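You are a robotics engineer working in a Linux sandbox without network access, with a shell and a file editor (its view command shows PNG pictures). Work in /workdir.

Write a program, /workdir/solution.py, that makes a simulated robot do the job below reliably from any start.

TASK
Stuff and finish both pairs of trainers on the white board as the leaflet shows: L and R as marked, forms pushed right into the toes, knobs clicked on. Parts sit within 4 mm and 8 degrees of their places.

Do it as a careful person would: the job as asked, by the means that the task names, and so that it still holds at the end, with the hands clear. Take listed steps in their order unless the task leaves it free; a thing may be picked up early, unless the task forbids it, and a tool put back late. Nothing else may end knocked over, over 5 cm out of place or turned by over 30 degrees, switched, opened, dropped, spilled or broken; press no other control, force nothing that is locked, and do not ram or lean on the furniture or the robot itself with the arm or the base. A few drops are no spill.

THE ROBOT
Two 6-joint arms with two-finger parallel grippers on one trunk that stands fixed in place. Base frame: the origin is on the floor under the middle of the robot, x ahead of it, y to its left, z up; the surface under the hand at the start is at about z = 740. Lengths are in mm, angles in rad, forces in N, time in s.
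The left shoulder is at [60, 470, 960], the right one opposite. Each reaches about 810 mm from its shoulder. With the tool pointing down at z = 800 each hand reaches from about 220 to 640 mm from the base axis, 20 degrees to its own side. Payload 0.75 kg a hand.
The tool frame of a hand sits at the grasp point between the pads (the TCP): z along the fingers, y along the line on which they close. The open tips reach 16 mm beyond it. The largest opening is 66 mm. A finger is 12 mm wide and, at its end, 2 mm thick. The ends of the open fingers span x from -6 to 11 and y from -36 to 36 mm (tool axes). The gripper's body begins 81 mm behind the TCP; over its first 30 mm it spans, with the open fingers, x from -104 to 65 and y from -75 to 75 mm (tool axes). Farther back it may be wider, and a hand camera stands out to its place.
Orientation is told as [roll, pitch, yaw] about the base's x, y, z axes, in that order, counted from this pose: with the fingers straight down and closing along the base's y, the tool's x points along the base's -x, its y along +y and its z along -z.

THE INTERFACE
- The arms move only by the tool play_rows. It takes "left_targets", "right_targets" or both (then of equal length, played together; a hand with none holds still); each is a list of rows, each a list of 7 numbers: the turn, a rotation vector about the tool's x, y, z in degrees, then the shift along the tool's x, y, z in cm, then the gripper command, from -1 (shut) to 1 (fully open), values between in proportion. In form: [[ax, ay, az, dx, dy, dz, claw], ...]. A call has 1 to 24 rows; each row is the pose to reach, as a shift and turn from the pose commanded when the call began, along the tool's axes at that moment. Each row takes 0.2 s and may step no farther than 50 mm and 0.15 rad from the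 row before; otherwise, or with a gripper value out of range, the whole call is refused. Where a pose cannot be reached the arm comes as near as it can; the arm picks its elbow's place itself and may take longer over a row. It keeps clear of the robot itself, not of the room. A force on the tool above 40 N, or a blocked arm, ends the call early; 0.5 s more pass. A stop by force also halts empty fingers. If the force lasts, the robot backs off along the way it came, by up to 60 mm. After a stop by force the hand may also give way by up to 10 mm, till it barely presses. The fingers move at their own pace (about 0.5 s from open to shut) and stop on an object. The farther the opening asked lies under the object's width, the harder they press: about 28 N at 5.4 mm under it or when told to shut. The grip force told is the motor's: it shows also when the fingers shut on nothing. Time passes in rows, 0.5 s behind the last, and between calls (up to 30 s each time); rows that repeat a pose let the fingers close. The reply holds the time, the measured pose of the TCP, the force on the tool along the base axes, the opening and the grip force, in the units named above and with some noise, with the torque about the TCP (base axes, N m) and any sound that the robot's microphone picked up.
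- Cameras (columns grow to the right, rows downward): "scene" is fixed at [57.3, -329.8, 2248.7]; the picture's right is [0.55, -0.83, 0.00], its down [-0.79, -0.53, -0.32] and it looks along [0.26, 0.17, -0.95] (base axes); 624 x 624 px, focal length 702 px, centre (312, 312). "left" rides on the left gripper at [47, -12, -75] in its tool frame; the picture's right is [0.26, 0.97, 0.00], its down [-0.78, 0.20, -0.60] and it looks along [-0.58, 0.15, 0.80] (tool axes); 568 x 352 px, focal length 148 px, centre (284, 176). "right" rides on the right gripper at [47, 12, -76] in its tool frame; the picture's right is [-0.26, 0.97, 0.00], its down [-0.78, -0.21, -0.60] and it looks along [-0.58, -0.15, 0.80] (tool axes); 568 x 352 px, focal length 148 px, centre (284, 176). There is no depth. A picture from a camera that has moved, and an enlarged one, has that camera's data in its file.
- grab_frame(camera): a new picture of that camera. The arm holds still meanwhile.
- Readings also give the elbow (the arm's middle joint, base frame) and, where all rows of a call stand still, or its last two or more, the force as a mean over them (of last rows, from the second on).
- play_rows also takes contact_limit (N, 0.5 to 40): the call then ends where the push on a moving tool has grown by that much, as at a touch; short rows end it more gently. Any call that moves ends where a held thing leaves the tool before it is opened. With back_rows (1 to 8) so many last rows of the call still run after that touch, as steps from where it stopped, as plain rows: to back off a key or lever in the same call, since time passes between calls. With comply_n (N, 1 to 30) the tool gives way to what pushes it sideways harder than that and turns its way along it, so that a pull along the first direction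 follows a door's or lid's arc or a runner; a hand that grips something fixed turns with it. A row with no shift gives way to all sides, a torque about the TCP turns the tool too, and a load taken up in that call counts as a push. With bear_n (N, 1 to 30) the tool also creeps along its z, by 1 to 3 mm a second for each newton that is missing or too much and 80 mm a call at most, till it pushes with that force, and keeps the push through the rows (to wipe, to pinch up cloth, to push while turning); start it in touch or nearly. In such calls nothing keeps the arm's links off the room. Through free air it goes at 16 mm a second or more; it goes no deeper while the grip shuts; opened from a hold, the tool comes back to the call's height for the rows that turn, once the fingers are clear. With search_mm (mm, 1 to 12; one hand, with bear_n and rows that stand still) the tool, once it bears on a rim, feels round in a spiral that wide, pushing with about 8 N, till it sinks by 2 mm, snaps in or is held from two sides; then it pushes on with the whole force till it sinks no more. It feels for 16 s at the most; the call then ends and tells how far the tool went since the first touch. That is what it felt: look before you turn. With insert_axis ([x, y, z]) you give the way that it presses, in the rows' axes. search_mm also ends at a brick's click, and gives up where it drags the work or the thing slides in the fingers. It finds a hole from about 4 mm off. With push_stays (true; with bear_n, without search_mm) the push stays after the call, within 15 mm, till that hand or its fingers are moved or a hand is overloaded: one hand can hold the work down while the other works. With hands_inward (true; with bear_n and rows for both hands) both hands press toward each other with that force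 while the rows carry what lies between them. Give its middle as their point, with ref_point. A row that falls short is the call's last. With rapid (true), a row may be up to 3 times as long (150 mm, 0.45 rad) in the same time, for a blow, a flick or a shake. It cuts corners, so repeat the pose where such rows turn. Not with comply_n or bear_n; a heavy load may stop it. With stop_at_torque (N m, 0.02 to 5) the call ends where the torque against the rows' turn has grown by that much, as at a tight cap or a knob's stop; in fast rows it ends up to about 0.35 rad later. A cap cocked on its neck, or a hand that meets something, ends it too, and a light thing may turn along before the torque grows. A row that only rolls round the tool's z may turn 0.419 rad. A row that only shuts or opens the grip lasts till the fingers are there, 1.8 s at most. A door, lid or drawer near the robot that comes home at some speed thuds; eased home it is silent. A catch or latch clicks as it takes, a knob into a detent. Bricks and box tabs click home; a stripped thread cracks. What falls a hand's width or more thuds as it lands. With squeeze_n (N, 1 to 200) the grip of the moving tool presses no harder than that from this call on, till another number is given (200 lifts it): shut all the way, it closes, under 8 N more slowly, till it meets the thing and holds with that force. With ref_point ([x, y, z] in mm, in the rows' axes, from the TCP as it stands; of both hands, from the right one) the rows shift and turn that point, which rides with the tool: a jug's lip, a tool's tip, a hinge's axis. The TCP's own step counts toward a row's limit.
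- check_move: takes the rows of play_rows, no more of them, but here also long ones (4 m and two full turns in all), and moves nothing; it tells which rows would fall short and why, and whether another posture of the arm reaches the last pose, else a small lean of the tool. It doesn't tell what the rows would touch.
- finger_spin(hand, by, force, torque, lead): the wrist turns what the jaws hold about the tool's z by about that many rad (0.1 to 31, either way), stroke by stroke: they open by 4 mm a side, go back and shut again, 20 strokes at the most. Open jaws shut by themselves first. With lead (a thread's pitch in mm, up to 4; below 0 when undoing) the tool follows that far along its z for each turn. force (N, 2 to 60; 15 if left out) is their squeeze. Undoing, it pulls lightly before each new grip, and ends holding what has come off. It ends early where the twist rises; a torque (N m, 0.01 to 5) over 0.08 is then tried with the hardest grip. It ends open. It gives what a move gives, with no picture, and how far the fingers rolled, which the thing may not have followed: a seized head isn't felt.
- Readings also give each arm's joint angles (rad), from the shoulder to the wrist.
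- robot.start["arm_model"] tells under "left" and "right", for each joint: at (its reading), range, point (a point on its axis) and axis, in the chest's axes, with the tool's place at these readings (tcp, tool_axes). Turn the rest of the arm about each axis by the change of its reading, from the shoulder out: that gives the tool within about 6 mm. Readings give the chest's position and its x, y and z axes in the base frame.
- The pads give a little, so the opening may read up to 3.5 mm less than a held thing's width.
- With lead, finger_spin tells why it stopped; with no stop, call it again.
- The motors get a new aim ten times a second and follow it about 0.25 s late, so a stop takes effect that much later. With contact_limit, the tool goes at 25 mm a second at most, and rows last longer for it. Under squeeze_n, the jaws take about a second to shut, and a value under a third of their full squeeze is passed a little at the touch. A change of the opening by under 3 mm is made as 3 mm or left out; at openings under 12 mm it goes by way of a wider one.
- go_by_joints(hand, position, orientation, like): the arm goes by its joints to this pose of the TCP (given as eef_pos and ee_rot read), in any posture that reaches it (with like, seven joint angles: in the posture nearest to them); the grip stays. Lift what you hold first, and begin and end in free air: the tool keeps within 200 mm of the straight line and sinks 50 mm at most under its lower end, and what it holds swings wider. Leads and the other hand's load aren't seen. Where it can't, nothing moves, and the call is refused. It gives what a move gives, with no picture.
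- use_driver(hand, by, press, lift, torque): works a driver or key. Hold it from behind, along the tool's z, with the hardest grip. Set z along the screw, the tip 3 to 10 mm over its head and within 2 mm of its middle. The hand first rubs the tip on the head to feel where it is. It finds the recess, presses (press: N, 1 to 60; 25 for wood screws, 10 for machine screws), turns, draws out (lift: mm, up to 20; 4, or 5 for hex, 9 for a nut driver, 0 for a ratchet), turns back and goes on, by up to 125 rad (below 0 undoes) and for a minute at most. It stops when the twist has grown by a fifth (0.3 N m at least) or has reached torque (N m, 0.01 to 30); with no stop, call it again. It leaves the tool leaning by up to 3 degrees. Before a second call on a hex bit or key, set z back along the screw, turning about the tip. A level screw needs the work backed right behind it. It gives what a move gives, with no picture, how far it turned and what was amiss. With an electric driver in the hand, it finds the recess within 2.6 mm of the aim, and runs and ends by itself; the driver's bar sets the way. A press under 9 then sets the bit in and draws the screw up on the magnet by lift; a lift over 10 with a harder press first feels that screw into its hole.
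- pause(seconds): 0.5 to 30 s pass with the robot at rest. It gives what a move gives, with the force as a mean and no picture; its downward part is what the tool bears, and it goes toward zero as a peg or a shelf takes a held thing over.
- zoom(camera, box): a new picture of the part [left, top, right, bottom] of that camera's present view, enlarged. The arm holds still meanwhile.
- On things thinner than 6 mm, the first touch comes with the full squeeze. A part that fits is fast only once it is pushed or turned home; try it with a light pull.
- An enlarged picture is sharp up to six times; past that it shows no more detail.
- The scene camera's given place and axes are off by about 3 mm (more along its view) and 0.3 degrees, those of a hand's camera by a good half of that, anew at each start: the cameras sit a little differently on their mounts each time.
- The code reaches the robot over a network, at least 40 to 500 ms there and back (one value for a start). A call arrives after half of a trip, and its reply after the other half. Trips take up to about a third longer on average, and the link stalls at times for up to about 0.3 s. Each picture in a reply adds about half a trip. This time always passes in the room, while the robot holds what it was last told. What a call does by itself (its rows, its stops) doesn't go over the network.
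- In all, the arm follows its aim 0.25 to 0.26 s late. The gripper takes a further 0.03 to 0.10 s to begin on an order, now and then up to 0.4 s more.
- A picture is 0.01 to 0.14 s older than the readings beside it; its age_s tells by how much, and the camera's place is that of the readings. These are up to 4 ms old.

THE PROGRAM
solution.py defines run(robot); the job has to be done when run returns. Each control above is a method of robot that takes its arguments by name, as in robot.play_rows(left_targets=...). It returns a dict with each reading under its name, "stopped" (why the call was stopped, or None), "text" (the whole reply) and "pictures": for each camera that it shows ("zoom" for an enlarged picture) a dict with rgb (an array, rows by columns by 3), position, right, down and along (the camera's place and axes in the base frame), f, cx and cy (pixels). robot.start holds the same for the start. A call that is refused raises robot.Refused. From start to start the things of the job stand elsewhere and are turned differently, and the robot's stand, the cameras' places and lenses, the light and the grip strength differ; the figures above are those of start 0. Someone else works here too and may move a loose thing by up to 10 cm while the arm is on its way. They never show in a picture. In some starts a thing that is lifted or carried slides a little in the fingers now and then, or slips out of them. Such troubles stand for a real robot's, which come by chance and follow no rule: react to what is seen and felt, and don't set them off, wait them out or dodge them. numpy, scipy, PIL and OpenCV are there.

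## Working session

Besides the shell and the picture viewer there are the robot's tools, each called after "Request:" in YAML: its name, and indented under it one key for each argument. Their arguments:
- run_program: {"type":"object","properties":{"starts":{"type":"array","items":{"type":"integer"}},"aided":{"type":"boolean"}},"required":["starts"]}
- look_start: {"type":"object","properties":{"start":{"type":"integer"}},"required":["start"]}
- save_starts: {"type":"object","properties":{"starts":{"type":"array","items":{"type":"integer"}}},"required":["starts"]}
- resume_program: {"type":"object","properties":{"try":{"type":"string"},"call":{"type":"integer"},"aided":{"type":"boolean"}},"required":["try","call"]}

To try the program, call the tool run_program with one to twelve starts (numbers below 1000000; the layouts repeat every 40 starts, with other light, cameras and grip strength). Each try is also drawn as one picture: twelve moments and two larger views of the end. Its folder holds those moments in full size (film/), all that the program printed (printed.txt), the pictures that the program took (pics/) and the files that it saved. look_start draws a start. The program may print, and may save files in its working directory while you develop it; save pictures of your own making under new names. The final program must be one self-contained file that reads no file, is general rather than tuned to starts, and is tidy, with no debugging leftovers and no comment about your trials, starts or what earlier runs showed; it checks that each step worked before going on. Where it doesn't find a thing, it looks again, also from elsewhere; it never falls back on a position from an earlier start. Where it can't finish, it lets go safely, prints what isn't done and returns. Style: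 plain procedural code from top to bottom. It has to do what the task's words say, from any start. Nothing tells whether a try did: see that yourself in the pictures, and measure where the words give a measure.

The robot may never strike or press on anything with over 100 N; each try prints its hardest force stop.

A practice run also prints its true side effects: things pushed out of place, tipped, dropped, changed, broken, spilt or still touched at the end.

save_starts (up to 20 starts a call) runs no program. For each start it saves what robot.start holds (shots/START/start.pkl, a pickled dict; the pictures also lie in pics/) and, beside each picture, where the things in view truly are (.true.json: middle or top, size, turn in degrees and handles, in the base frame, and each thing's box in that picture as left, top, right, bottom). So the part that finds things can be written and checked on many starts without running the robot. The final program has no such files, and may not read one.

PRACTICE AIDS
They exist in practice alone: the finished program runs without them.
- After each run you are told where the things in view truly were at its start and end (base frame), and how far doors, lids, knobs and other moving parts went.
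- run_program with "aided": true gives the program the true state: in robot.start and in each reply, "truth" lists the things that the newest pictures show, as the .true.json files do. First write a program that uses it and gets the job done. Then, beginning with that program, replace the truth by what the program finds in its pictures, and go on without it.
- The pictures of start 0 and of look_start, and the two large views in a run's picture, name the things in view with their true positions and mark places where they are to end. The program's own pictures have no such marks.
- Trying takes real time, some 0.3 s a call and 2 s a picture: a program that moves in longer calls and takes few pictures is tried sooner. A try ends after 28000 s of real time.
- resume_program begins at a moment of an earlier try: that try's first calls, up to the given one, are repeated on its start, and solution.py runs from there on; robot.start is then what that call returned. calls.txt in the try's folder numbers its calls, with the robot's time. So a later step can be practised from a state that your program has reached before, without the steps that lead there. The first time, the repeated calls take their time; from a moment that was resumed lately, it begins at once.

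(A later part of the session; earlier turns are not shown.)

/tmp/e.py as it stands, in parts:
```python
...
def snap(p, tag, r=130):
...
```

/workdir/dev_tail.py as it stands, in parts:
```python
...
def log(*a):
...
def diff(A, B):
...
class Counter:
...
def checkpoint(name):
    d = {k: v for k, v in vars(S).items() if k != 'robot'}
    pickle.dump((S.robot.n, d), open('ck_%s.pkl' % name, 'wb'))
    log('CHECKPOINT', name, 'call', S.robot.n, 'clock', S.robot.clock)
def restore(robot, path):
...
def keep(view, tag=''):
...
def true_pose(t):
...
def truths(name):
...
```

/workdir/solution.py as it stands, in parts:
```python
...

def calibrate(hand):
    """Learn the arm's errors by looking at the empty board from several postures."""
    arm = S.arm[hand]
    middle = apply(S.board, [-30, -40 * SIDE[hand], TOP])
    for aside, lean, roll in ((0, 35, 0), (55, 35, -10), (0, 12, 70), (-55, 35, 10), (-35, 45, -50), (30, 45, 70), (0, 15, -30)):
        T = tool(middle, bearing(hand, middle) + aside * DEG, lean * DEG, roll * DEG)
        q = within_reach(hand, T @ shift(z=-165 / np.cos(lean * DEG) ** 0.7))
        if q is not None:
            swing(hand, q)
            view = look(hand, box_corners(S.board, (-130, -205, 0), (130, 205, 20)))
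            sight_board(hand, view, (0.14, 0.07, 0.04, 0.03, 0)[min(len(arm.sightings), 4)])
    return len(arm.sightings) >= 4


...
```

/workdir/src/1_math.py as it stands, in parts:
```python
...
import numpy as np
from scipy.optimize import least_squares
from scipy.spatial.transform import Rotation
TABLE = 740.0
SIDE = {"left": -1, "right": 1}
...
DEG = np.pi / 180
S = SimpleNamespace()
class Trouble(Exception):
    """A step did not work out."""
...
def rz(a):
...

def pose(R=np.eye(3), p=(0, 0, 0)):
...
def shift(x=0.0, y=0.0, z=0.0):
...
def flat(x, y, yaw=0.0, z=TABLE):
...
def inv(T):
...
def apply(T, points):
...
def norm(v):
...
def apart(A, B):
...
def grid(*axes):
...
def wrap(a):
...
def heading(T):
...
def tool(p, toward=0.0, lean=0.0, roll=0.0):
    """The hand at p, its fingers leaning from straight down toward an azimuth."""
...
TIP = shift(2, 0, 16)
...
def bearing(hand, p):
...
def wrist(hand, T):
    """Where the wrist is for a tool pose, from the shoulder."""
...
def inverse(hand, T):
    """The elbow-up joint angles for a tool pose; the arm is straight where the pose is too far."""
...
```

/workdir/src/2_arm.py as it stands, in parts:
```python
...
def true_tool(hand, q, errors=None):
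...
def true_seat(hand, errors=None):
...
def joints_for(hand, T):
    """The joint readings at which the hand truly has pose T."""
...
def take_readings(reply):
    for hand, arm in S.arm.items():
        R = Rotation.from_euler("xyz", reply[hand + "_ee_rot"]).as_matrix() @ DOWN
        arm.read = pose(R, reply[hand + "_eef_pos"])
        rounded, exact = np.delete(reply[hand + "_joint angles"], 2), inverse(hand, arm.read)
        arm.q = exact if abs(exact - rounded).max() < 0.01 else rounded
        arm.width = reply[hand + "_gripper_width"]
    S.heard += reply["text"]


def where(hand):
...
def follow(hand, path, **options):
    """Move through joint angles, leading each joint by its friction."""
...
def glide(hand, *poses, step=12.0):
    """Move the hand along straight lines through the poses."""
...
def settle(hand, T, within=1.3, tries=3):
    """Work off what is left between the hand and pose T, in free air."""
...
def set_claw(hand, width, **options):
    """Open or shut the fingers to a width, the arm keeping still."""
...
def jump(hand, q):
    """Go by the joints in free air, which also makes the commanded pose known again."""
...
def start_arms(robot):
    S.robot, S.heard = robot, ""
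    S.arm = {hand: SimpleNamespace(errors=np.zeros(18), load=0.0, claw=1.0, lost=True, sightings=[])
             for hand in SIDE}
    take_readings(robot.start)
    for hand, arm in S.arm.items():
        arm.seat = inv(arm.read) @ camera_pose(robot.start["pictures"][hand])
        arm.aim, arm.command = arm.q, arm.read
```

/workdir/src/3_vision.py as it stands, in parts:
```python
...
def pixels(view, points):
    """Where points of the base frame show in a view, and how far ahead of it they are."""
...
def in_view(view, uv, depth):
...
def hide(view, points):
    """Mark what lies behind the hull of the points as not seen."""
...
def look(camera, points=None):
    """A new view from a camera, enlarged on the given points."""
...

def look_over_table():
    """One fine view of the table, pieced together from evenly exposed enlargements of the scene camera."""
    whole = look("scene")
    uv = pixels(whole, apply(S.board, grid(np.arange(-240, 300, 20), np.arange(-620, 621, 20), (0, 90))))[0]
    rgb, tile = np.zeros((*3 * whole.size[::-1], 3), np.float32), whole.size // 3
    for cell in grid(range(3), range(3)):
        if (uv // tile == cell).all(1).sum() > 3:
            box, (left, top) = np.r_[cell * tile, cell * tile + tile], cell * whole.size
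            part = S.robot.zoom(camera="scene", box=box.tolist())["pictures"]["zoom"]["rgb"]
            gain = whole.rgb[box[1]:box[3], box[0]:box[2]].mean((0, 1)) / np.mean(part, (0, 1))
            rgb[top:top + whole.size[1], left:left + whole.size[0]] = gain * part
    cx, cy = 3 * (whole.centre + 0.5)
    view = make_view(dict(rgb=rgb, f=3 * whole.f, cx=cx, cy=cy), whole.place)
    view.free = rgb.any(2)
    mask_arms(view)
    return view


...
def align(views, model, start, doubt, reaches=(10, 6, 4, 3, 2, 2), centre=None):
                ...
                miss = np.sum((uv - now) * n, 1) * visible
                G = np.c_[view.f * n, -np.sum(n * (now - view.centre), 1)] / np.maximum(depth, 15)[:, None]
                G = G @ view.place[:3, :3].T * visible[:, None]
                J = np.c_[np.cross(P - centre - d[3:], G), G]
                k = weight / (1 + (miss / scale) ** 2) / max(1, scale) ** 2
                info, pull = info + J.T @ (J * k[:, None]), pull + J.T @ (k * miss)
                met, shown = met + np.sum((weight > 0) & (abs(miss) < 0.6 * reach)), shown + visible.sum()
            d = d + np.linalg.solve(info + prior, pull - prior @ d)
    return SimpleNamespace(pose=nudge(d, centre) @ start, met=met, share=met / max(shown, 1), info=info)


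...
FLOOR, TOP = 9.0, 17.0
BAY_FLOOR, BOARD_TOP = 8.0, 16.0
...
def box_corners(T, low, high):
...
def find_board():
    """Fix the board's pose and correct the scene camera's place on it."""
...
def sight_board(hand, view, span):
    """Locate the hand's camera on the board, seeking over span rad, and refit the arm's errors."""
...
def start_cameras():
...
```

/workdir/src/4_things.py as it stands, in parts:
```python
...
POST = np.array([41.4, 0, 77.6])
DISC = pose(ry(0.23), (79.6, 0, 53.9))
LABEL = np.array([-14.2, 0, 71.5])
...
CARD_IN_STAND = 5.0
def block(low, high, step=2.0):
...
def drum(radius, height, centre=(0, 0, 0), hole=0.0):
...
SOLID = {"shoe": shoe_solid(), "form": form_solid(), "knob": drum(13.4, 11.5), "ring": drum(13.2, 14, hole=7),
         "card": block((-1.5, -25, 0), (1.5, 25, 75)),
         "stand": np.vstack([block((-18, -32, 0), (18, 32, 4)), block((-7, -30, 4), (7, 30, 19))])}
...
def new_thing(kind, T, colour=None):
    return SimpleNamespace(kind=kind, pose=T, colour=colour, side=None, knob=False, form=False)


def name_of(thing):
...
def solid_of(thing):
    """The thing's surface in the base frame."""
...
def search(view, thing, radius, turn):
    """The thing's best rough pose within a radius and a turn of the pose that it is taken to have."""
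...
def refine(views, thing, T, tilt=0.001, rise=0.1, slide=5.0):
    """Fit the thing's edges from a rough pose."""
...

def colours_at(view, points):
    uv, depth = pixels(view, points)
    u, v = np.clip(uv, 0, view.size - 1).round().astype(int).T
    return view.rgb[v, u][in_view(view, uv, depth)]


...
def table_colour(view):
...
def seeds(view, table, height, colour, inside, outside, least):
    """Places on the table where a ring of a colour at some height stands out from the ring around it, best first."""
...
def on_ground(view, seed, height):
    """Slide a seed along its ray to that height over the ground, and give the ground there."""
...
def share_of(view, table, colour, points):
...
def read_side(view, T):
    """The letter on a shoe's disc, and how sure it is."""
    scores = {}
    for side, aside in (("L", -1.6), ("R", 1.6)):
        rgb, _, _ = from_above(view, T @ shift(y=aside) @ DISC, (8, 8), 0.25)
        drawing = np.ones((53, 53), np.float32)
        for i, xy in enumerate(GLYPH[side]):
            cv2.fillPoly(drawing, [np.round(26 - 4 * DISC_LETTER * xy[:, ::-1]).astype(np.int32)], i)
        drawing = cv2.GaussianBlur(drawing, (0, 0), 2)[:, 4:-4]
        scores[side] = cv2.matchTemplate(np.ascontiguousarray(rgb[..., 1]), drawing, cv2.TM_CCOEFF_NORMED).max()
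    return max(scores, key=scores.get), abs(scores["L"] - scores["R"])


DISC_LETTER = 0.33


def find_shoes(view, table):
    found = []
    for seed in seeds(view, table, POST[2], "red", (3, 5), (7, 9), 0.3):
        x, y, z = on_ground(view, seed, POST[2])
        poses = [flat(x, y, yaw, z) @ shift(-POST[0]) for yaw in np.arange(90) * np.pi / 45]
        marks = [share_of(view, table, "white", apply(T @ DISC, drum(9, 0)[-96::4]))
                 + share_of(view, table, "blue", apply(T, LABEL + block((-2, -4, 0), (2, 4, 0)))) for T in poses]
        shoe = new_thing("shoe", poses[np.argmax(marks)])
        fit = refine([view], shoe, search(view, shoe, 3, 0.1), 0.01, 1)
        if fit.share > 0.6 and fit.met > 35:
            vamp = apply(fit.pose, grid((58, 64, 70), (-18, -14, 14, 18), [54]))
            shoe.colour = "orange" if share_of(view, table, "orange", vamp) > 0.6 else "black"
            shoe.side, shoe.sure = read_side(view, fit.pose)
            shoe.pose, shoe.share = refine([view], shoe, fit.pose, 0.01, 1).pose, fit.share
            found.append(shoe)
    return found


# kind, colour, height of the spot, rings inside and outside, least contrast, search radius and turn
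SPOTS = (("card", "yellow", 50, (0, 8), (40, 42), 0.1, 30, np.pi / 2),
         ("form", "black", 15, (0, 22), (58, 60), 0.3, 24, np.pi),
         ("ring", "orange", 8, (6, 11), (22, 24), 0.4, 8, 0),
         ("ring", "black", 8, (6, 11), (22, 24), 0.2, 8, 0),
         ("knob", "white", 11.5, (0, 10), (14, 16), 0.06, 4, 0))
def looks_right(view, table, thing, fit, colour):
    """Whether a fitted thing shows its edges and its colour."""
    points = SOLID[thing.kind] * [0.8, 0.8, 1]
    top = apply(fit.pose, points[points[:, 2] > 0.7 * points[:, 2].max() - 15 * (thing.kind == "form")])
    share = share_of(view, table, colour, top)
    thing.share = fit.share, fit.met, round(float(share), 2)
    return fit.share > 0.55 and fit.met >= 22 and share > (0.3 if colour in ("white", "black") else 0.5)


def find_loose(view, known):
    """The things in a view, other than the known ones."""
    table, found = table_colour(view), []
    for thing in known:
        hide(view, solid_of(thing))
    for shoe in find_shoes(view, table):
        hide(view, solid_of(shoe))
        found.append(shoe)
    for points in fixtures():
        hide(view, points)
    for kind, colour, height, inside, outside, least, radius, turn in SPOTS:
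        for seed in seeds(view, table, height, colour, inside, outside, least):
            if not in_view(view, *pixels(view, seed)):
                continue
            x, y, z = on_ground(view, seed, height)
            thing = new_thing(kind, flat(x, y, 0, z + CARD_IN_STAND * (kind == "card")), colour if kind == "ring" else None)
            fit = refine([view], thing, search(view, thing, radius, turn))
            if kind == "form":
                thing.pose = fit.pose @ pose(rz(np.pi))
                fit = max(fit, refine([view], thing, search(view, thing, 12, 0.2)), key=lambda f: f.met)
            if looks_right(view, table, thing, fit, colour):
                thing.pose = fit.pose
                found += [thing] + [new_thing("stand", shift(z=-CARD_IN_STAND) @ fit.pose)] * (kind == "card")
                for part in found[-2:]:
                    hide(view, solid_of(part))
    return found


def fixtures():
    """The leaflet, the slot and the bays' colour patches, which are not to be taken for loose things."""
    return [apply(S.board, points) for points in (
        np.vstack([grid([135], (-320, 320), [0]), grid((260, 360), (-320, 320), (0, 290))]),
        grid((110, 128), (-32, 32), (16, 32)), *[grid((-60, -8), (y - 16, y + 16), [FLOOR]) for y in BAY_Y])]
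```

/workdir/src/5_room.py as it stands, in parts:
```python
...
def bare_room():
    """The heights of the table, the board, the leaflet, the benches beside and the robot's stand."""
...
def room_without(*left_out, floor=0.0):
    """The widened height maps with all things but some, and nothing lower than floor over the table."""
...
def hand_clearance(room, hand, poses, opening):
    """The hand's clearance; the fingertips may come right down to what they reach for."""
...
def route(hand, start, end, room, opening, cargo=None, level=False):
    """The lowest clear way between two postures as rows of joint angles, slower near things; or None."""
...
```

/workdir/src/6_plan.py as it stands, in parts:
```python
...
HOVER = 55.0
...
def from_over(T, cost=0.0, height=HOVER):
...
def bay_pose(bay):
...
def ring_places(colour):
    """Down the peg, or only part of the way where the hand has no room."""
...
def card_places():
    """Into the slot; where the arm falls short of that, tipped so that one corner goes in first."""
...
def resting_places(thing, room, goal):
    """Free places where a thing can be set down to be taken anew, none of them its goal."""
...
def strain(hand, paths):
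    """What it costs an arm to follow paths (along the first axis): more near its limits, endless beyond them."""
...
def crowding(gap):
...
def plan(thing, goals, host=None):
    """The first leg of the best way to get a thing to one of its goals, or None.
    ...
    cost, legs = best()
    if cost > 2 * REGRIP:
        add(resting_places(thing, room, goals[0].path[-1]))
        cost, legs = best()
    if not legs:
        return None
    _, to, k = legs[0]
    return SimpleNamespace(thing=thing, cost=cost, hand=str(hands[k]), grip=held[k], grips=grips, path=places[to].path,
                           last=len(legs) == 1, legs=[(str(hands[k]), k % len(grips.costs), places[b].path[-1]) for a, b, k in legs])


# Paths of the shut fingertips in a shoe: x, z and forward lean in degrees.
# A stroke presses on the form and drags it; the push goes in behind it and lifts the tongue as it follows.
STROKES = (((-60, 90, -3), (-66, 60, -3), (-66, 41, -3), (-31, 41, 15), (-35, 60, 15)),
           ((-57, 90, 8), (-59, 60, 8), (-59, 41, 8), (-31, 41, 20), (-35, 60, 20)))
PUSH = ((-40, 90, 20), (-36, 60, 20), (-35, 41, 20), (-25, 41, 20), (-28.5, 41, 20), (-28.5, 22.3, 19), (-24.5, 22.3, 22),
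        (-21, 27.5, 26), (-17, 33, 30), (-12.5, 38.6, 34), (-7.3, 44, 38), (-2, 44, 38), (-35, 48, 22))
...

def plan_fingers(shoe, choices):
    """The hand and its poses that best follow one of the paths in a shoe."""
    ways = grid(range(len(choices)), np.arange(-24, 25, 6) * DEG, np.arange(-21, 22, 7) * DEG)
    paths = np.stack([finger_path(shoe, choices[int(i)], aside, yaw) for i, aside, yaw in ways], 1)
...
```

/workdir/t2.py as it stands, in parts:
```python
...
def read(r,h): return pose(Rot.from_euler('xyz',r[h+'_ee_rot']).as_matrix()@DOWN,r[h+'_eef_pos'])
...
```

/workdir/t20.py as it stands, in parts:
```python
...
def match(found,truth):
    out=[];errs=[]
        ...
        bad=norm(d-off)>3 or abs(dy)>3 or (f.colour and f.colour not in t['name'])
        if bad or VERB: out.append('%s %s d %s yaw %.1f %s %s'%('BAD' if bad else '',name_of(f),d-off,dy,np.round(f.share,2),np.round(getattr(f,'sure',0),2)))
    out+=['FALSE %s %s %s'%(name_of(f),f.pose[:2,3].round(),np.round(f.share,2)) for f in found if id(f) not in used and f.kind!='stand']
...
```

```bash
cd /workdir && python3 - <<'E'
p='src/4_things.py'; s=open(p).read()
a=s.index("def find_shoes"); b=s.index("# kind, colour, height of the spot")
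s=s[:a]+'''def find_shoes(view, table):
    for seed in seeds(view, table, POST[2], "red", (3, 5), (7, 9), 0.3):
        x, y, z = on_ground(view, seed, POST[2])
        poses = flat(x, y, np.arange(90) * np.pi / 45, z) @ shift(-POST[0])
        marks = [share_of(view, table, "white", apply(T @ DISC, drum(9, 0)[-96::4]))
                 + share_of(view, table, "blue", apply(T, LABEL + block((-2, -4, 0), (2, 4, 0)))) for T in poses]
        shoe = new_thing("shoe", poses[np.argmax(marks)])
        fit = refine([view], shoe, search(view, shoe, 3, 0.1), 0.01, 1)
        if fit.share > 0.6 and fit.met > 35:
            vamp = apply(fit.pose, grid((58, 64, 70), (-18, -14, 14, 18), [54]))
            shoe.colour = "orange" if share_of(view, table, "orange", vamp) > 0.6 else "black"
            shoe.side = read_side(view, fit.pose)
            shoe.pose = refine([view], shoe, fit.pose, 0.01, 1).pose
            if shoe.side and not known("shoe", shoe.colour, shoe.side):
                add_thing(view, shoe)


'''+s[b:]
s=s.replace('''    """The letter on a shoe's disc, and how sure it is."""''','''    """The letter on a shoe's disc, or None if it is not clear."""''')
s=s.replace("4 * DISC_LETTER * xy","1.32 * xy").replace('''    return max(scores, key=scores.get), abs(scores["L"] - scores["R"])


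DISC_LETTER = 0.33
''','''    return max(scores, key=scores.get) if abs(scores["L"] - scores["R"]) > 0.15 else None
''')
s=s.replace('''    thing.share = fit.share, fit.met, round(float(share), 2)
''','').replace("return fit.share > 0.55 and fit.met >= 22 and share >","return fits(fit) and share >")
a=s.index("def find_loose"); b=s.index("def fixtures")
s=s[:a]+'''def find_loose(view):
    """Add the things that are lacking and show in a view."""
    table = table_colour(view)
    for thing in S.things:
        hide(view, solid_of(thing))
    if lacking("shoe"):
        find_shoes(view, table)
    for points in fixtures():
        hide(view, points)
    for kind, colour, height, inside, outside, least, radius, turn in SPOTS:
        own_colour = colour if kind == "ring" else None
        for seed in seeds(view, table, height, colour, inside, outside, least) if lacking(kind, own_colour) else []:
            if not lacking(kind, own_colour) or not in_view(view, *pixels(view, seed)):
                continue
            x, y, z = on_ground(view, seed, height)
            thing = new_thing(kind, flat(x, y, 0, z + CARD_IN_STAND * (kind == "card")), own_colour)
            fit = refine([view], thing, search(view, thing, radius, turn))
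            if kind == "form":
                thing.pose = fit.pose @ pose(rz(np.pi))
                fit = max(fit, refine([view], thing, search(view, thing, 12, 0.2)), key=lambda f: f.met)
            if looks_right(view, table, thing, fit, colour):
                thing.pose = fit.pose
                add_thing(view, thing)
                if kind == "card":
                    add_thing(view, new_thing("stand", shift(z=-CARD_IN_STAND) @ fit.pose))


'''+s[b:]
s=s.replace('''    return SimpleNamespace(kind=kind, pose=T, colour=colour, side=None, knob=False, form=False)
''','''    return SimpleNamespace(kind=kind, pose=T, colour=colour, side=None, knob=False, form=False, placed=False)


def known(kind, colour=None, side=None):
    return [t for t in S.things if t.kind == kind and colour in (None, t.colour) and side in (None, t.side)]


def lacking(kind, colour=None):
    """Whether there is one more such thing than is known."""
    fitted = sum(vars(shoe).get(kind, 0) for shoe in known("shoe"))
    return len(known(kind, colour)) + fitted < (1 if colour else {"ring": 2, "card": 1}.get(kind, 4))


def add_thing(view, thing):
    S.things.append(thing)
    hide(view, solid_of(thing))


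def forget(thing):
    S.things = [other for other in S.things if other is not thing]
''')
s=s.replace('''def colours_at(''','''def fits(fit):
    return fit.share > 0.55 and fit.met >= 22


def colours_at(''')
open(p,'w').write(s)
p='src/3_vision.py'; s=open(p).read()
s=s.replace("met=met, share=met / max(shown, 1), info=info)","met=met, shown=shown, share=met / max(shown, 1), info=info)")
open(p,'w').write(s)
p='src/2_arm.py'; s=open(p).read()
s=s.replace("lost=True, sightings=[])","lost=True, sightings=[], leg=None)")
s=s.replace('''    S.heard += reply["text"]
''','''    S.snapped |= "snap" in reply["text"] or "click" in reply["text"]
''').replace('S.robot, S.heard = robot, ""','S.robot, S.snapped = robot, False')
open(p,'w').write(s)
p='src/6_plan.py'; s=open(p).read()
s=s.replace("last=len(legs) == 1,","origin=thing.pose, last=len(legs) == 1,")
open(p,'w').write(s)
p='src/1_math.py'; s=open(p).read()
s=s.replace("import least_squares","import least_squares, linear_sum_assignment")
open(p,'w').write(s)
E
cat > src/7_go.py <<'E'


# ---------------------------------------------------------------- going about

def park_angles(hand):
    return inverse(hand, tool([130, -720 * SIDE[hand], 1020], -1.3 * SIDE[hand]))


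def travel(hand, end):
    """Go to a posture by a clear route. An empty hand keeps above all that might lie on the table."""
    arm, leg = S.arm[hand], S.arm[hand].leg
    if leg is None:
        path = route(hand, arm.q, end, room_without(floor=100), 66)
    else:
        path = route(hand, arm.q, end, room_without(leg.thing), leg.grips.widths[1],
                     apply(inv(leg.grip), SOLID[leg.thing.kind][::7]), leg.thing.kind == "shoe")
    if path is None:
        raise Trouble("the %s hand has no clear way" % hand)
    follow(hand, path)
    if arm.lost:
        jump(hand, end)


def park(*hands):
    for hand in hands:
        if abs(S.arm[hand].q - park_angles(hand)).max() > 0.1:
            travel(hand, park_angles(hand))


def reach(hand, T, opening=None):
    """Bring a hand to a pose in free air, with the other one out of the way."""
    park(*SIDE.keys() - {hand})
    if opening is not None:
        S.arm[hand].claw = opening / 33 - 1
    travel(hand, joints_for(hand, T))


def calibrate(hand):
    """Learn the arm's errors by looking at the empty board from several postures."""
    arm, middle = S.arm[hand], apply(S.board, [-30, -40 * SIDE[hand], TOP])
    way, room = bearing(hand, middle), room_without(floor=100)
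    for aside, lean, roll in np.array([(0, 35, 0), (55, 35, -10), (0, 12, 70), (-55, 35, 10), (-35, 45, -50), (30, 45, 70),
                                       (0, 15, -30), (-30, 25, 0), (30, 25, 0), (0, 20, 30), (-70, 25, 0), (70, 25, 0)]) * DEG:
        T = tool(middle, way + aside, lean, roll) @ shift(z=-165 / np.cos(lean) ** 0.7)
        T = shift(*-max(norm(wrist(hand, T)) - 580, 0) * np.array([np.cos(way), np.sin(way), 0])) @ T
        if len(arm.sightings) < 7 and np.isfinite(strain(hand, T[None])) and hand_clearance(room, hand, T, 66) >= 15:
            reach(hand, T)
            view = look(hand, box_corners(S.board, (-130, -205, 0), (130, 205, 20)))
            sight_board(hand, view, (0.14, 0.07, 0.04, 0.03, 0)[min(len(arm.sightings), 4)])
    if len(arm.sightings) < 4:
        raise Trouble("the %s camera does not find the board" % hand)


# ---------------------------------------------------------------- keeping track of things

def all_found():
    return not any(lacking(kind) for kind in ("shoe", "form", "knob", "ring", "card"))


def lose(thing):
    """Give up the known place of a loose thing, and of the stand that it is in."""
    for stand in known("stand"):
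        if thing.kind == "card" and apart(stand.pose, thing.pose) < 12:
            forget(stand)
    if not thing.form and not thing.knob:
        forget(thing)


def look_from_above(spot):
    """A view of the table around a spot from whichever hand gets there best, or None."""
    poses = flat(*spot[:2], np.arange(24) * np.pi / 12) @ tool((-130, 0, 230), 0.0, -10 * DEG)
    room = room_without(floor=100)
    costs = np.array([strain(hand, poses[None]) + crowding(hand_clearance(room, hand, poses, 66) - 10) for hand in SIDE])
    if not np.isfinite(costs.min()):
        return None
    side, k = np.unravel_index(costs.argmin(), costs.shape)
    reach(list(SIDE)[side], poses[k], 66)
    return look(list(SIDE)[side], box_corners(flat(*spot[:2]), (-120, -120, 0), (120, 120, 40)))


def survey():
    """Find what is lacking: in the scene camera's view, then from above, beginning where that view is hidden."""
    park(*SIDE)
    view = look_over_table()
    for thing in [t for t in S.things if t.kind != "stand" and not t.placed]:
        fit = refine([view], thing, thing.pose)
        if fit.shown > 30 and fit.share < 0.35:
            lose(thing)
    find_loose(view)
    spots = apply(S.board, grid((-170, -30, 90), np.arange(-520, 521, 130), [0]))
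    seen = [in_view(view, *pixels(view, spot + block((-60, -60, 5), (60, 60, 5), 15))).mean() for spot in spots]
    for spot in spots[np.argsort(seen + 0.003 * spots[:, 0])]:
        view = None if all_found() else look_from_above(spot)
        if view is not None:
            find_loose(view)


def sight(hand, thing, radius=7):
    """Measure a thing anew with the hand's camera. Tells whether it was there."""
    region = box_corners(thing.pose, (-30, -25, 50), (100, 25, 80)) if thing.kind == "shoe" else solid_of(thing)
    view = look(hand, np.vstack([region + 15, region - 15]))
    leg = S.arm[hand].leg
    if leg is not None:
        hide(view, apply(where(hand) @ inv(leg.grip), SOLID[leg.thing.kind] * 1.05))
    fit = refine([view], thing, search(view, thing, radius, 0.1 * (thing.kind not in ("knob", "ring"))), 0.004, 0.3)
    if fits(fit):
        thing.pose = flat(*fit.pose[:2, 3], heading(fit.pose), thing.pose[2, 3])
    return fits(fit)


# ---------------------------------------------------------------- picking up and setting down

def go_over(leg):
    """Hover over the thing and check where it is."""
    reach(leg.hand, shift(z=HOVER) @ leg.thing.pose @ leg.grip, leg.grips.opening)
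    if not sight(leg.hand, leg.thing) and not sight(leg.hand, leg.thing, 18):
        lose(leg.thing)
        raise Trouble("the %s is not where it was" % name_of(leg.thing))


def check_hold(leg):
    if not leg.grips.widths[0] < S.arm[leg.hand].width < leg.grips.widths[1]:
        raise Trouble("the %s is not held" % name_of(leg.thing))


def come_down(hand, T, beyond=0.0):
    glide(hand, shift(z=12) @ T)
    settle(hand, shift(z=12) @ T)
    glide(hand, shift(z=-beyond) @ T, step=5)


def take(leg, lift=HOVER):
    """Grip the thing that the hand hovers over and lift it."""
    hand, thing, arm = leg.hand, leg.thing, S.arm[leg.hand]
    T = thing.pose @ leg.grip
    come_down(hand, T)
    settle(hand, T, 1.5, 2)
    miss = (inv(T) @ where(hand))[:3, 3]
    if norm(miss) > 5:
        raise Trouble("something keeps the hand from the %s" % name_of(thing))
    leg.grip, leg.origin, arm.leg = leg.grip @ shift(miss[0], 0, miss[2]), thing.pose, leg
    set_claw(hand, 0)
    check_hold(leg)
    arm.load = float(thing.kind == "shoe")
    glide(hand, shift(z=min(lift, 20)) @ T, step=6)
    glide(hand, shift(z=lift) @ T)
    check_hold(leg)


def fetch(leg):
    """Pick the thing up and carry it to the start of its path."""
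    take(leg)
    reach(leg.hand, leg.path[0] @ leg.grip)
    check_hold(leg)


def let_go(leg, T, away):
    """Open the fingers on the thing at pose T and withdraw to where it would have the pose away."""
    arm = S.arm[leg.hand]
    set_claw(leg.hand, leg.grips.opening)
    leg.thing.pose, arm.leg, arm.load = T, None, 0.0
    glide(leg.hand, away @ leg.grip, step=9)


def set_down(leg, T):
    come_down(leg.hand, T @ leg.grip, 1.5)
    check_hold(leg)
    let_go(leg, T, shift(z=HOVER) @ T)


def advance(leg):
    """Do one leg. Tells whether the thing now hangs over its goal."""
    if leg is None:
        raise Trouble("no grip and no way are free")
    go_over(leg)
    fetch(leg)
    if not leg.last:
        set_down(leg, leg.path[-1])
    return leg.last


def seek(leg, entry, end):
    """Lower the held thing from before an opening into it, trying around where it snags. Gives the hand's pose there."""
    hand, angle = leg.hand, np.arange(19) * 2.4
    for aside in shift(*(1.5 * np.sqrt(np.arange(19)) * [np.cos(angle), np.sin(angle)])):
        glide(hand, aside @ entry @ leg.grip, step=8)
        settle(hand, aside @ entry @ leg.grip, 0.9)
        T = aside @ end @ leg.grip
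        glide(hand, shift(z=-1.5) @ T, step=3)
        check_hold(leg)
        if where(hand)[2, 3] < T[2, 3] + 3:
            return T
    raise Trouble("the %s does not go in" % name_of(leg.thing))


def recover():
    """Put back what is held, clear the hands and look again."""
    for hand, arm in S.arm.items():
        leg = arm.leg
        if leg is not None:
            try:
                check_hold(leg)
                reach(hand, shift(z=HOVER) @ leg.origin @ leg.grip)
                set_down(leg, leg.origin)
            except Trouble:
                arm.leg, arm.load = None, 0.0
                lose(leg.thing)
                set_claw(hand, leg.grips.opening)
    survey()
E
cat > src/8_job.py <<'E'


# ---------------------------------------------------------------- the steps
# Each of them does one round of work and tells whether the step is done.

PAIRS = (("black", "L"), ("black", "R"), ("orange", "L"), ("orange", "R"))


def the(kind, *which):
    if not known(kind, *which):
        raise Trouble("the %s is not to be seen" % " ".join([*which, kind]))
    return known(kind, *which)[0]


def shoe_of(bay):
    return the("shoe", *PAIRS[bay])


def is_near(T, goal, distance, angle):
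    return norm((T - goal)[:2, 3]) < distance and abs(wrap(heading(T) - heading(goal))) < angle


def seat_shoe(bay):
    """Bring a shoe to its bay, look at it there and set it right."""
    shoe, goal = shoe_of(bay), bay_pose(bay)
    leg = plan(shoe, [from_over(goal)])
    if leg is None:
        raise Trouble("no way is free for the %s" % name_of(shoe))
    go_over(leg)
    shoe.placed = is_near(shoe.pose, goal, 2.0, 2.5 * DEG)
    if shoe.placed:
        return True
    if is_near(shoe.pose, goal, 10, 6 * DEG):
        take(leg, 12)
        set_down(leg, goal)
    else:
        fetch(leg)
        set_down(leg, leg.path[-1])
    return False


def pass_ahead():
    """Move the orange left shoe to its own side now, if the black pair would bar its way."""
    shoe, goal = shoe_of(2), bay_pose(2)
    second, now = shoe_of(1), shoe_of(1).pose
    second.pose = bay_pose(1)
    later = plan(shoe, [from_over(goal)])
    second.pose = now
    if later is not None and later.cost < 11:
        return True
    spots = [spot for spot in resting_places(shoe, room_without(shoe), goal)
             if is_near(spot.path[-1], S.board @ shift(y=-320), 130, 35 * DEG)]
    leg = plan(shoe, spots) if spots else None
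    if leg is None or advance(leg) and not set_down(leg, leg.path[-1]):
        return True
    return False


def leg_for(kind, places, bay):
    """The next leg for a form or knob for a bay, shared out so that the later bays are served well too."""
    the(kind)
    shoes = [shoe_of(i) for i in range(bay, 4)]
    legs = [[plan(thing, places(shoe), shoe) for thing in known(kind)] for shoe in shoes]
    costs = np.array([[40 if leg is None else leg.cost for leg in row] for row in legs], float)
    costs[0] = 1.2 * costs[0] - 1000
    return legs[0][linear_sum_assignment(costs)[1][0]]


def put_form(bay):
    """Slip a form into the shoe, round end first."""
    shoe, leg = shoe_of(bay), leg_for("form", form_places, bay)
    if not advance(leg):
        return False
    path = leg.path @ leg.grip
    settle(leg.hand, path[0])
    glide(leg.hand, *path[1:], step=5)
    if apart(where(leg.hand), path[-1]) > 8:
        glide(leg.hand, *path[-2::-1], step=6)
        raise Trouble("the form jams in the %s" % name_of(shoe))
    check_hold(leg)
    forget(leg.thing)
    shoe.form = True
    let_go(leg, leg.path[-1], leg.path[0])
    return True


def fingers_into(shoe, choices):
    """Bring shut fingers over the collar; gives the hand and its path."""
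    cost, hand, path, way = plan_fingers(shoe, choices)
    if not np.isfinite(cost):
        raise Trouble("no hand gets into the %s" % name_of(shoe))
    reach(hand, path[0], 0)
    settle(hand, path[0])
    return hand, path


def fingertip(hand, shoe):
    return (inv(shoe.pose) @ where(hand) @ TIP)[:3, 3]


def drag_form(bay):
    """Stroke the form forward until the fingers drop in behind it."""
    shoe = shoe_of(bay)
    hand, path = fingers_into(shoe, STROKES)
    for _ in range(8):
        glide(hand, path[1], step=9)
        glide(hand, path[2], step=4)
        behind = fingertip(hand, shoe)[2] < 45
        glide(hand, *path[3:], step=3.5)
        if behind:
            break
    glide(hand, path[0])
    if not behind:
        raise Trouble("the form does not move in the %s" % name_of(shoe))
    return True


def push_form(bay):
    """Push the form right into the toe, and check how deep the fingers got."""
    shoe = shoe_of(bay)
    hand, path = fingers_into(shoe, [PUSH])
    glide(hand, *path[1:3], step=9)
    glide(hand, *path[3:-1], step=3)
    deepest = where(hand)
    glide(hand, path[-1], path[0], step=7)
    go_over(plan(shoe, [from_over(bay_pose(bay))]))
    return (inv(shoe.pose) @ deepest @ TIP)[0, 3] > -5


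def click_knob(bay):
    """Set a knob on the shoe's post and press until it is heard to snap."""
    shoe, leg = shoe_of(bay), leg_for("knob", knob_places, bay)
    if not advance(leg):
        return False
    end = inv(shoe.pose) @ leg.path[-1]
    sight(leg.hand, shoe, 4)
    end = shoe.pose @ end
    S.snapped = False
    T = seek(leg, shift(z=14) @ end, shift(z=1) @ end)
    for beyond in (22, 30, 38, 46):
        if not S.snapped:
            glide(leg.hand, shift(z=-beyond) @ T, step=4)
    glide(leg.hand, T, step=6)
    if not S.snapped:
        glide(leg.hand, leg.path[0] @ leg.grip, step=6)
        raise Trouble("the knob does not click on the %s" % name_of(shoe))
    forget(leg.thing)
    shoe.knob = True
    let_go(leg, end, shift(z=HOVER) @ end)
    return True


def slide_in(thing, places, rim, rest):
    """Bring the ring or the card over its peg or slot, lower it past the rim, let go and look at it."""
    leg = plan(thing, places)
    if not advance(leg):
        return False
    end = leg.path[-1]
    lowest = apply(end, SOLID[thing.kind])[:, 2].min()
    seek(leg, shift(z=TABLE + rim + 4 - lowest) @ end, end)
    let_go(leg, rest, leg.path[0])
    thing.placed = sight(leg.hand, thing, 4) and is_near(thing.pose, rest, 4, 8 * DEG)
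    return True


def hang_ring(colour):
    return slide_in(the("ring", colour), ring_places(colour), PEG_TOP, S.board @ shift(*PEGS[colour], BOARD_TOP))


def slot_card():
    return slide_in(the("card"), card_places(), SLOT_TOP, S.board @ shift(SLOT, 0, BOARD_TOP))


def get_ready():
    for hand in SIDE:
        jump(hand, park_angles(hand))
    if not find_board():
        raise Trouble("the board is not to be seen")
    S.room = bare_room()
    for hand in SIDE:
        calibrate(hand)
    survey()
    return True


def list_steps():
    """The job in the leaflet's order: what is to be done, the step and its arguments."""
    names = ["the %s %s trainer" % pair for pair in PAIRS]
    steps = [("finding the board and the parts", get_ready)]
    for bay, name in enumerate(names):
        steps += [("making way", pass_ahead)] * (bay == 1) + [(name + " in its bay", seat_shoe, bay)]
    for bay, name in enumerate(names):
        steps += [("a form in the toe of " + name, step, bay) for step in (put_form, drag_form, push_form, seat_shoe)]
    for bay, name in enumerate(names):
        steps += [("a knob on " + name, step, bay) for step in (click_knob, seat_shoe)]
    steps += [("the %s ring on its peg" % colour, hang_ring, colour) for colour in PEGS]
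    return steps + [("the card in its slot", slot_card)]


def persist(step, *arguments):
    """Repeat a step until it is done, starting afresh after trouble. Tells whether it got done."""
    troubles, muddled = 0, False
    for _ in range(14):
        try:
            if muddled:
                recover()
            muddled = False
            if step(*arguments):
                return True
        except (Trouble, S.robot.Refused) as trouble:
            print("Trouble:", trouble)
            troubles, muddled = troubles + 1, True
            if troubles > 4:
                break
    return False


def run(robot):
    start_arms(robot)
    start_cameras()
    S.things, steps = [], list_steps()
    while steps and persist(*steps[0][1:]):
        steps.pop(0)
    park(*SIDE)
    print("Not done: " + "; ".join(dict.fromkeys(step[0] for step in steps)) if steps else "All done.")
E
cat > exp/job.py <<'E'
# full job with logging; RESUME = (run, checkpoint) continues from a checkpoint
def nearest_truth(kind, p):
    name = {'shoe': 'trainer'}.get(kind, kind)
    ts = truths(name) if S.robot.truth else []
    return min(ts, key=lambda t: norm(np.array(t['centre']) - p)) if ts else None
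MID = dict(shoe=47, form=16, knob=5.75, ring=7, card=37.5, stand=9)
def vs_truth(kind, T):
    p = apply(T, [0, 0, MID[kind]]); t = nearest_truth(kind, p)
    if t is None: return ''
    c = np.array(t['centre']) + OFF
    yaw = wrap(heading(T) - (t['yaw'] + 90) * DEG) / DEG
    if kind == 'card': yaw = (yaw + 90) % 180 - 90
    return 'truth-me %s' % np.round(c - p, 1) + (' yaw %.1f' % -yaw if kind in ('shoe', 'form', 'card') else '') + ' tilt %d/%d' % (t['tilt'], np.arccos(min(1, T[2, 2])) / DEG)
def rel(T):
    D = inv(S.board) @ T
    return '(%.1f %.1f %.1f @%.1f)' % (*D[:3, 3], heading(D) / DEG)
OFF = np.zeros(3)
def wrapped(name, after=None, before=None):
    f = globals()[name]
    def g(*a, **k):
        if before: before(*a)
        out = f(*a, **k)
        if after: after(out, *a)
        return out
    g.__name__ = name
    globals()[name] = g
LAST = {}
def in_shoe(shoe):
    if not S.robot.truth: return ''
    s = nearest_truth('shoe', shoe.pose[:3, 3] + [0, 0, 47]); f = nearest_truth('form', shoe.pose[:3, 3] + [0, 0, 35])
    if s is None: return ''
    out = 'shoe %s tilt %d' % (rel(shift(*OFF) @ true_pose(s)), s['tilt'])
    if f is not None:
        c = apply(inv(true_pose(s)), f['centre'])
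        if norm(c) < 120: out += ' form %s yaw %.0f tilt %d' % (np.round(c), wrap((f['yaw'] - s['yaw']) * DEG) / DEG, f['tilt'])
    return out
def peek(hand, tag):
    if AIDED: keep(look(hand, box_corners(where(hand), (-50, -55, -10), (50, 55, 60))), tag)
def set_off():
    global OFF
    d = [apply(t.pose, [0, 0, MID[t.kind]]) - nearest_truth(t.kind, t.pose[:3, 3])['centre'] for t in S.things if t.kind in ('knob', 'ring', 'form')] if S.robot.truth else []
    if d and not hasattr(S, 'off'): S.off = np.r_[np.median(d, 0)[:2], 0]
    OFF = getattr(S, 'off', OFF)
def instrument():
    wrapped('look', lambda v, *a: LAST.update(view=v))
    wrapped('look_over_table', lambda v: keep(v, 'table'))
    wrapped('refine', lambda f, *a: LAST.update(fit=f))
    wrapped('calibrate', lambda o, h: log('cal', h, len(S.arm[h].sightings), np.round([norm((true_tool(h, q) @ true_seat(h))[:3, 3] - seen[:3, 3]) for q, seen, w in S.arm[h].sightings], 1)))
    def after_survey(o):
        if AIDED: look('scene'); set_off()
        log('survey', all_found(), rel(np.eye(4)), ' '.join(name_of(t).replace(' ', '_') + rel(t.pose) for t in S.things) if not all_found() else '', 'off', OFF)
    wrapped('survey', after_survey)
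    wrapped('look_from_above', lambda v, spot: (log('lookout', spot, v is not None), v is not None and keep(v, 'lookout')))
    def after_sight(ok, hand, thing, *a):
        v, f = LAST['view'], LAST['fit']; v.thing = pickle.loads(pickle.dumps(thing)); v.before = LAST['pose']; v.board = S.board; keep(v, 'sight_' + thing.kind)
        log('  sight', name_of(thing), ok, '%d/%d' % (f.met, f.shown), rel(thing.pose), 'moved %s' % np.round((thing.pose - LAST['pose'])[:2, 3], 1), vs_truth(thing.kind, thing.pose))
    wrapped('sight', after_sight, lambda hand, thing, *a: LAST.update(pose=thing.pose))
    wrapped('go_over', before=lambda leg: log(' leg', name_of(leg.thing), 'cost %.1f' % leg.cost, [(h[0], int(k), rel(T)) for h, k, T in leg.legs]))
    def held(leg, tag):
        peek(leg.hand, tag); log('  ' + tag, 'width', S.arm[leg.hand].width, 'q', S.arm[leg.hand].q, vs_truth(leg.thing.kind, where(leg.hand) @ inv(leg.grip)) if AIDED else '')
    wrapped('fetch', lambda o, leg: held(leg, 'held'))
    wrapped('seek', lambda T, leg, a, b: (log('  seek aside', np.round((T - b @ leg.grip)[:2, 3], 1), 'lag %.1f' % (where(leg.hand) - T)[2, 3]), held(leg, 'in')))
    wrapped('let_go', before=lambda leg, T, away: log('  let go', diff(where(leg.hand), T @ leg.grip), S.arm[leg.hand].width))
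    wrapped('plan_fingers', lambda o, *a: log('  fingers', '%.1f' % o[0], o[1], o[3]))
    def after_tip(p, hand, shoe):
        peek(hand, 'tip'); log('  tip', np.round(p, 1), in_shoe(shoe))
    wrapped('fingertip', after_tip)
    wrapped('recover', before=lambda: log('RECOVER'))
    global print
    print = lambda *a: (log(*a), __builtins__['print'](*a) if isinstance(__builtins__, dict) else __builtins__.print(*a))
def experiment(robot):
    global AIDED
    AIDED = bool(robot.start.get('truth')) or RESUME is not None and FORCE_AIDED
    if RESUME:
        restore(robot, '/workdir/runs/%s/ck_%02d.pkl' % RESUME); first = RESUME[1]; set_off()
    else:
        start_arms(Counter(robot)); start_cameras(); S.things = []; first = 0
    instrument()
    steps = list_steps()
    for i in range(first, min(len(steps), STOP)):
        if i > first: checkpoint('%02d' % i)
        log('STEP', i, steps[i][1].__name__, steps[i][2:], 'cpu %.0f' % time.process_time())
        ok = persist(*steps[i][1:])
        if AIDED and steps[i][1].__name__ in ('put_form', 'drag_form', 'push_form', 'click_knob'):
            keep(look('scene', box_corners(bay_pose(steps[i][2]), (-120, -60, 0), (120, 60, 90))), 'after'); log('  AFTER', in_shoe(shoe_of(steps[i][2])))
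        if not ok:
            print('FAILED at', i, steps[i][0]); break
    park(*SIDE)
    keep(look('scene', box_corners(S.board, (-150, -220, 0), (150, 220, 90))), 'end')
    if AIDED:
        for b in range(4): log('END', in_shoe(shoe_of(b)))
        for t in S.robot.truth:
            if t['name'].split()[-1] in ('knob', 'ring', 'card'): log('END', t['name'], rel(shift(*OFF) @ true_pose(t)), t['tilt'])
E
cat > j.sh <<'E'
#!/bin/bash
# ./j.sh [STOP] [RUN STEP] : development build of the whole job
cd /workdir
if [ -n "$2" ]; then R="('$2', $3)"; grep "CHECKPOINT $(printf %02d $3) " runs/$2/log.txt; else R=None; fi
(echo "RESUME = $R; STOP = ${1:-99}; FORCE_AIDED = True"; cat exp/job.py) > /tmp/e.py; ./build.sh /tmp/e.py
E
chmod +x j.sh; sed -i "s/if k != 'robot'}/if k not in ('robot', 'whole')}; d['whole'] = {n: SimpleNamespace(**{**vars(v), 'rgb': None, 'channels': None, 'free': None}) for n, v in S.whole.items()}/" dev_tail.py; ./j.sh 10; python3 -m pyflakes solution.py 2>/dev/null | head
```

```text
1813 solution.py
```

Request:
run_program:
  starts: [0,4]
  aided: true

```text
start 0: the program crashed; ended at 0 s after 0 calls; force stops 0; side effects: none; picture: runs/041_start0/film.png
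truly, at the start (base frame, mm): small black trainer middle [519.0, -297.0, 787.0], turned -91.0 degrees; small shoe form middle [325.0, 401.0, 756.0], turned 115.0 degrees; small black trainer middle [537.0, 396.0, 787.0], turned -108.0 degrees; small shoe form middle [346.0, 266.0, 756.0], turned -178.0 degrees; small orange trainer middle [518.0, 232.0, 787.0], turned -83.0 degrees; small shoe form middle [343.0, -305.0, 756.0], turned -3.0 degrees; small orange trainer middle [615.0, -448.0, 787.0], turned 75.0 degrees; small shoe form middle [412.0, -503.0, 756.0], turned -51.0 degrees; black size ring middle [330.0, -93.0, 747.0], turned 17.0 degrees; orange size ring middle [291.0, -39.0, 747.0], turned -9.0 degrees; yellow lot card middle [306.0, -212.0, 782.0], turned -7.0 degrees; lacing knob middle [340.0, 165.0, 746.0], turned -17.0 degrees; lacing knob middle [315.0, 103.0, 746.0], turned -178.0 degrees; lacing knob middle [274.0, 27.0, 746.0], turned -160.0 degrees; lacing knob middle [344.0, -41.0, 746.0], turned 88.0 degrees; small orange left trainer tongue middle [520.0, 233.0, 805.0], turned to 0.0 degrees (shut -40.0, open 75.0)
truly, at the end (base frame, mm): small black trainer middle [519.0, -297.0, 787.0], turned -91.0 degrees; small shoe form middle [325.0, 401.0, 756.0], turned 115.0 degrees; small black trainer middle [537.0, 396.0, 787.0], turned -108.0 degrees; small shoe form middle [346.0, 266.0, 756.0], turned -178.0 degrees; small orange trainer middle [518.0, 232.0, 787.0], turned -83.0 degrees; small shoe form middle [343.0, -305.0, 756.0], turned -3.0 degrees; small orange trainer middle [615.0, -448.0, 787.0], turned 75.0 degrees; small shoe form middle [412.0, -503.0, 756.0], turned -51.0 degrees; black size ring middle [330.0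, -93.0, 747.0], turned 17.0 degrees; orange size ring middle [291.0, -39.0, 747.0], turned -9.0 degrees; yellow lot card middle [306.0, -212.0, 782.0], turned -7.0 degrees; lacing knob middle [340.0, 165.0, 746.0], turned -17.0 degrees; lacing knob middle [315.0, 103.0, 746.0], turned -178.0 degrees; lacing knob middle [274.0, 27.0, 746.0], turned -160.0 degrees; lacing knob middle [344.0, -41.0, 746.0], turned 88.0 degrees; small orange left trainer tongue middle [520.0, 233.0, 805.0], turned to 0.0 degrees (shut -40.0, open 75.0)
truly, parts that move: small orange left trainer tongue turns from -40 (shut) to 75 (open) degrees: 0 at the start, 0 to 0 on the way, 0 at the end
Traceback (most recent call last):
  File "solution.py", line 1715, in run
    experiment(robot)
    ~~~~~~~~~~^^^^^^^
  File "solution.py", line 1802, in experiment
    log('STEP', i, steps[i][1].__name__, steps[i][2:], 'cpu %.0f' % time.process_time())
    ~~~^^^^^^^^^^^^^^^^^^^^^^^^^^^^^^^^^^^^^^^^^^^^^^^^^^^^^^^^^^^^^^^^^^^^^^^^^^^^^^^^^
  File "solution.py", line 1678, in log
    print('[%d]' % getattr(S.robot, 'n', 0), *a, file=_LOG); _LOG.flush()
    ~~~~~^^^^^^^^^^^^^^^^^^^^^^^^^^^^^^^^^^^^^^^^^^^^^^^^^^
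TypeError: instrument.<locals>.<lambda>() got an unexpected keyword argument 'file'

During handling of the above exception, another exception occurred:

Traceback (most recent call last):
  File "solution.py", line 1717, in run
    print(traceback.format_exc(), file=_LOG); _LOG.flush()
    ~~~~~^^^^^^^^^^^^^^^^^^^^^^^^^^^^^^^^^^^
TypeError: instrument.<locals>.<lambda>() got an unexpected keyword argument 'file'

start 4: the program crashed; ended at 0 s after 0 calls; force stops 0; side effects: none; picture: runs/041_start4/film.png
truly, at the start (base frame, mm): small black trainer middle [555.0, -238.0, 787.0], turned -92.0 degrees; small shoe form middle [279.0, 430.0, 756.0], turned 134.0 degrees; small black trainer middle [517.0, 418.0, 787.0], turned -78.0 degrees; small shoe form middle [322.0, 282.0, 756.0], turned 176.0 degrees; small orange trainer middle [518.0, 279.0, 787.0], turned -86.0 degrees; small shoe form middle [348.0, -262.0, 756.0], turned 30.0 degrees; small orange trainer middle [535.0, -459.0, 787.0], turned -37.0 degrees; small shoe form middle [346.0, -470.0, 756.0], turned 162.0 degrees; black size ring middle [324.0, -105.0, 747.0], turned 1.0 degrees; orange size ring middle [315.0, -33.0, 747.0], turned 50.0 degrees; yellow lot card middle [312.0, -163.0, 782.0], turned -5.0 degrees; lacing knob middle [339.0, 122.0, 746.0], turned -93.0 degrees; lacing knob middle [312.0, 194.0, 746.0], turned 67.0 degrees; lacing knob middle [335.0, 60.0, 746.0], turned 130.0 degrees; lacing knob middle [283.0, 55.0, 746.0], turned -167.0 degrees; card stand middle [312.0, -163.0, 749.0], turned -5.0 degrees
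truly, at the end (base frame, mm): small black trainer middle [555.0, -238.0, 787.0], turned -92.0 degrees; small shoe form middle [279.0, 430.0, 756.0], turned 134.0 degrees; small black trainer middle [517.0, 418.0, 787.0], turned -78.0 degrees; small shoe form middle [322.0, 282.0, 756.0], turned 176.0 degrees; small orange trainer middle [518.0, 279.0, 787.0], turned -86.0 degrees; small shoe form middle [348.0, -262.0, 756.0], turned 30.0 degrees; small orange trainer middle [535.0, -459.0, 787.0], turned -37.0 degrees; small shoe form middle [346.0, -470.0, 756.0], turned 162.0 degrees; black size ring middle [324.0, -105.0, 747.0], turned 1.0 degrees; orange size ring middle [315.0, -33.0, 747.0], turned 50.0 degrees; yellow lot card middle [312.0, -163.0, 782.0], turned -5.0 degrees; lacing knob middle [339.0, 122.0, 746.0], turned -93.0 degrees; lacing knob middle [312.0, 194.0, 746.0], turned 67.0 degrees; lacing knob middle [335.0, 60.0, 746.0], turned 130.0 degrees; lacing knob middle [283.0, 55.0, 746.0], turned -167.0 degrees; card stand middle [312.0, -163.0, 749.0], turned -5.0 degrees
Traceback (most recent call last):
  File "solution.py", line 1715, in run
    experiment(robot)
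    ~~~~~~~~~~^^^^^^^
  File "solution.py", line 1802, in experiment
    log('STEP', i, steps[i][1].__name__, steps[i][2:], 'cpu %.0f' % time.process_time())
    ~~~^^^^^^^^^^^^^^^^^^^^^^^^^^^^^^^^^^^^^^^^^^^^^^^^^^^^^^^^^^^^^^^^^^^^^^^^^^^^^^^^^
  File "solution.py", line 1678, in log
    print('[%d]' % getattr(S.robot, 'n', 0), *a, file=_LOG); _LOG.flush()
    ~~~~~^^^^^^^^^^^^^^^^^^^^^^^^^^^^^^^^^^^^^^^^^^^^^^^^^^
TypeError: instrument.<locals>.<lambda>() got an unexpected keyword argument 'file'

During handling of the above exception, another exception occurred:

Traceback (most recent call last):
  File "solution.py", line 1717, in run
    print(traceback.format_exc(), file=_LOG); _LOG.flush()
    ~~~~~^^^^^^^^^^^^^^^^^^^^^^^^^^^^^^^^^^^
TypeError: instrument.<locals>.<lambda>() got an unexpected keyword argument 'file'
```

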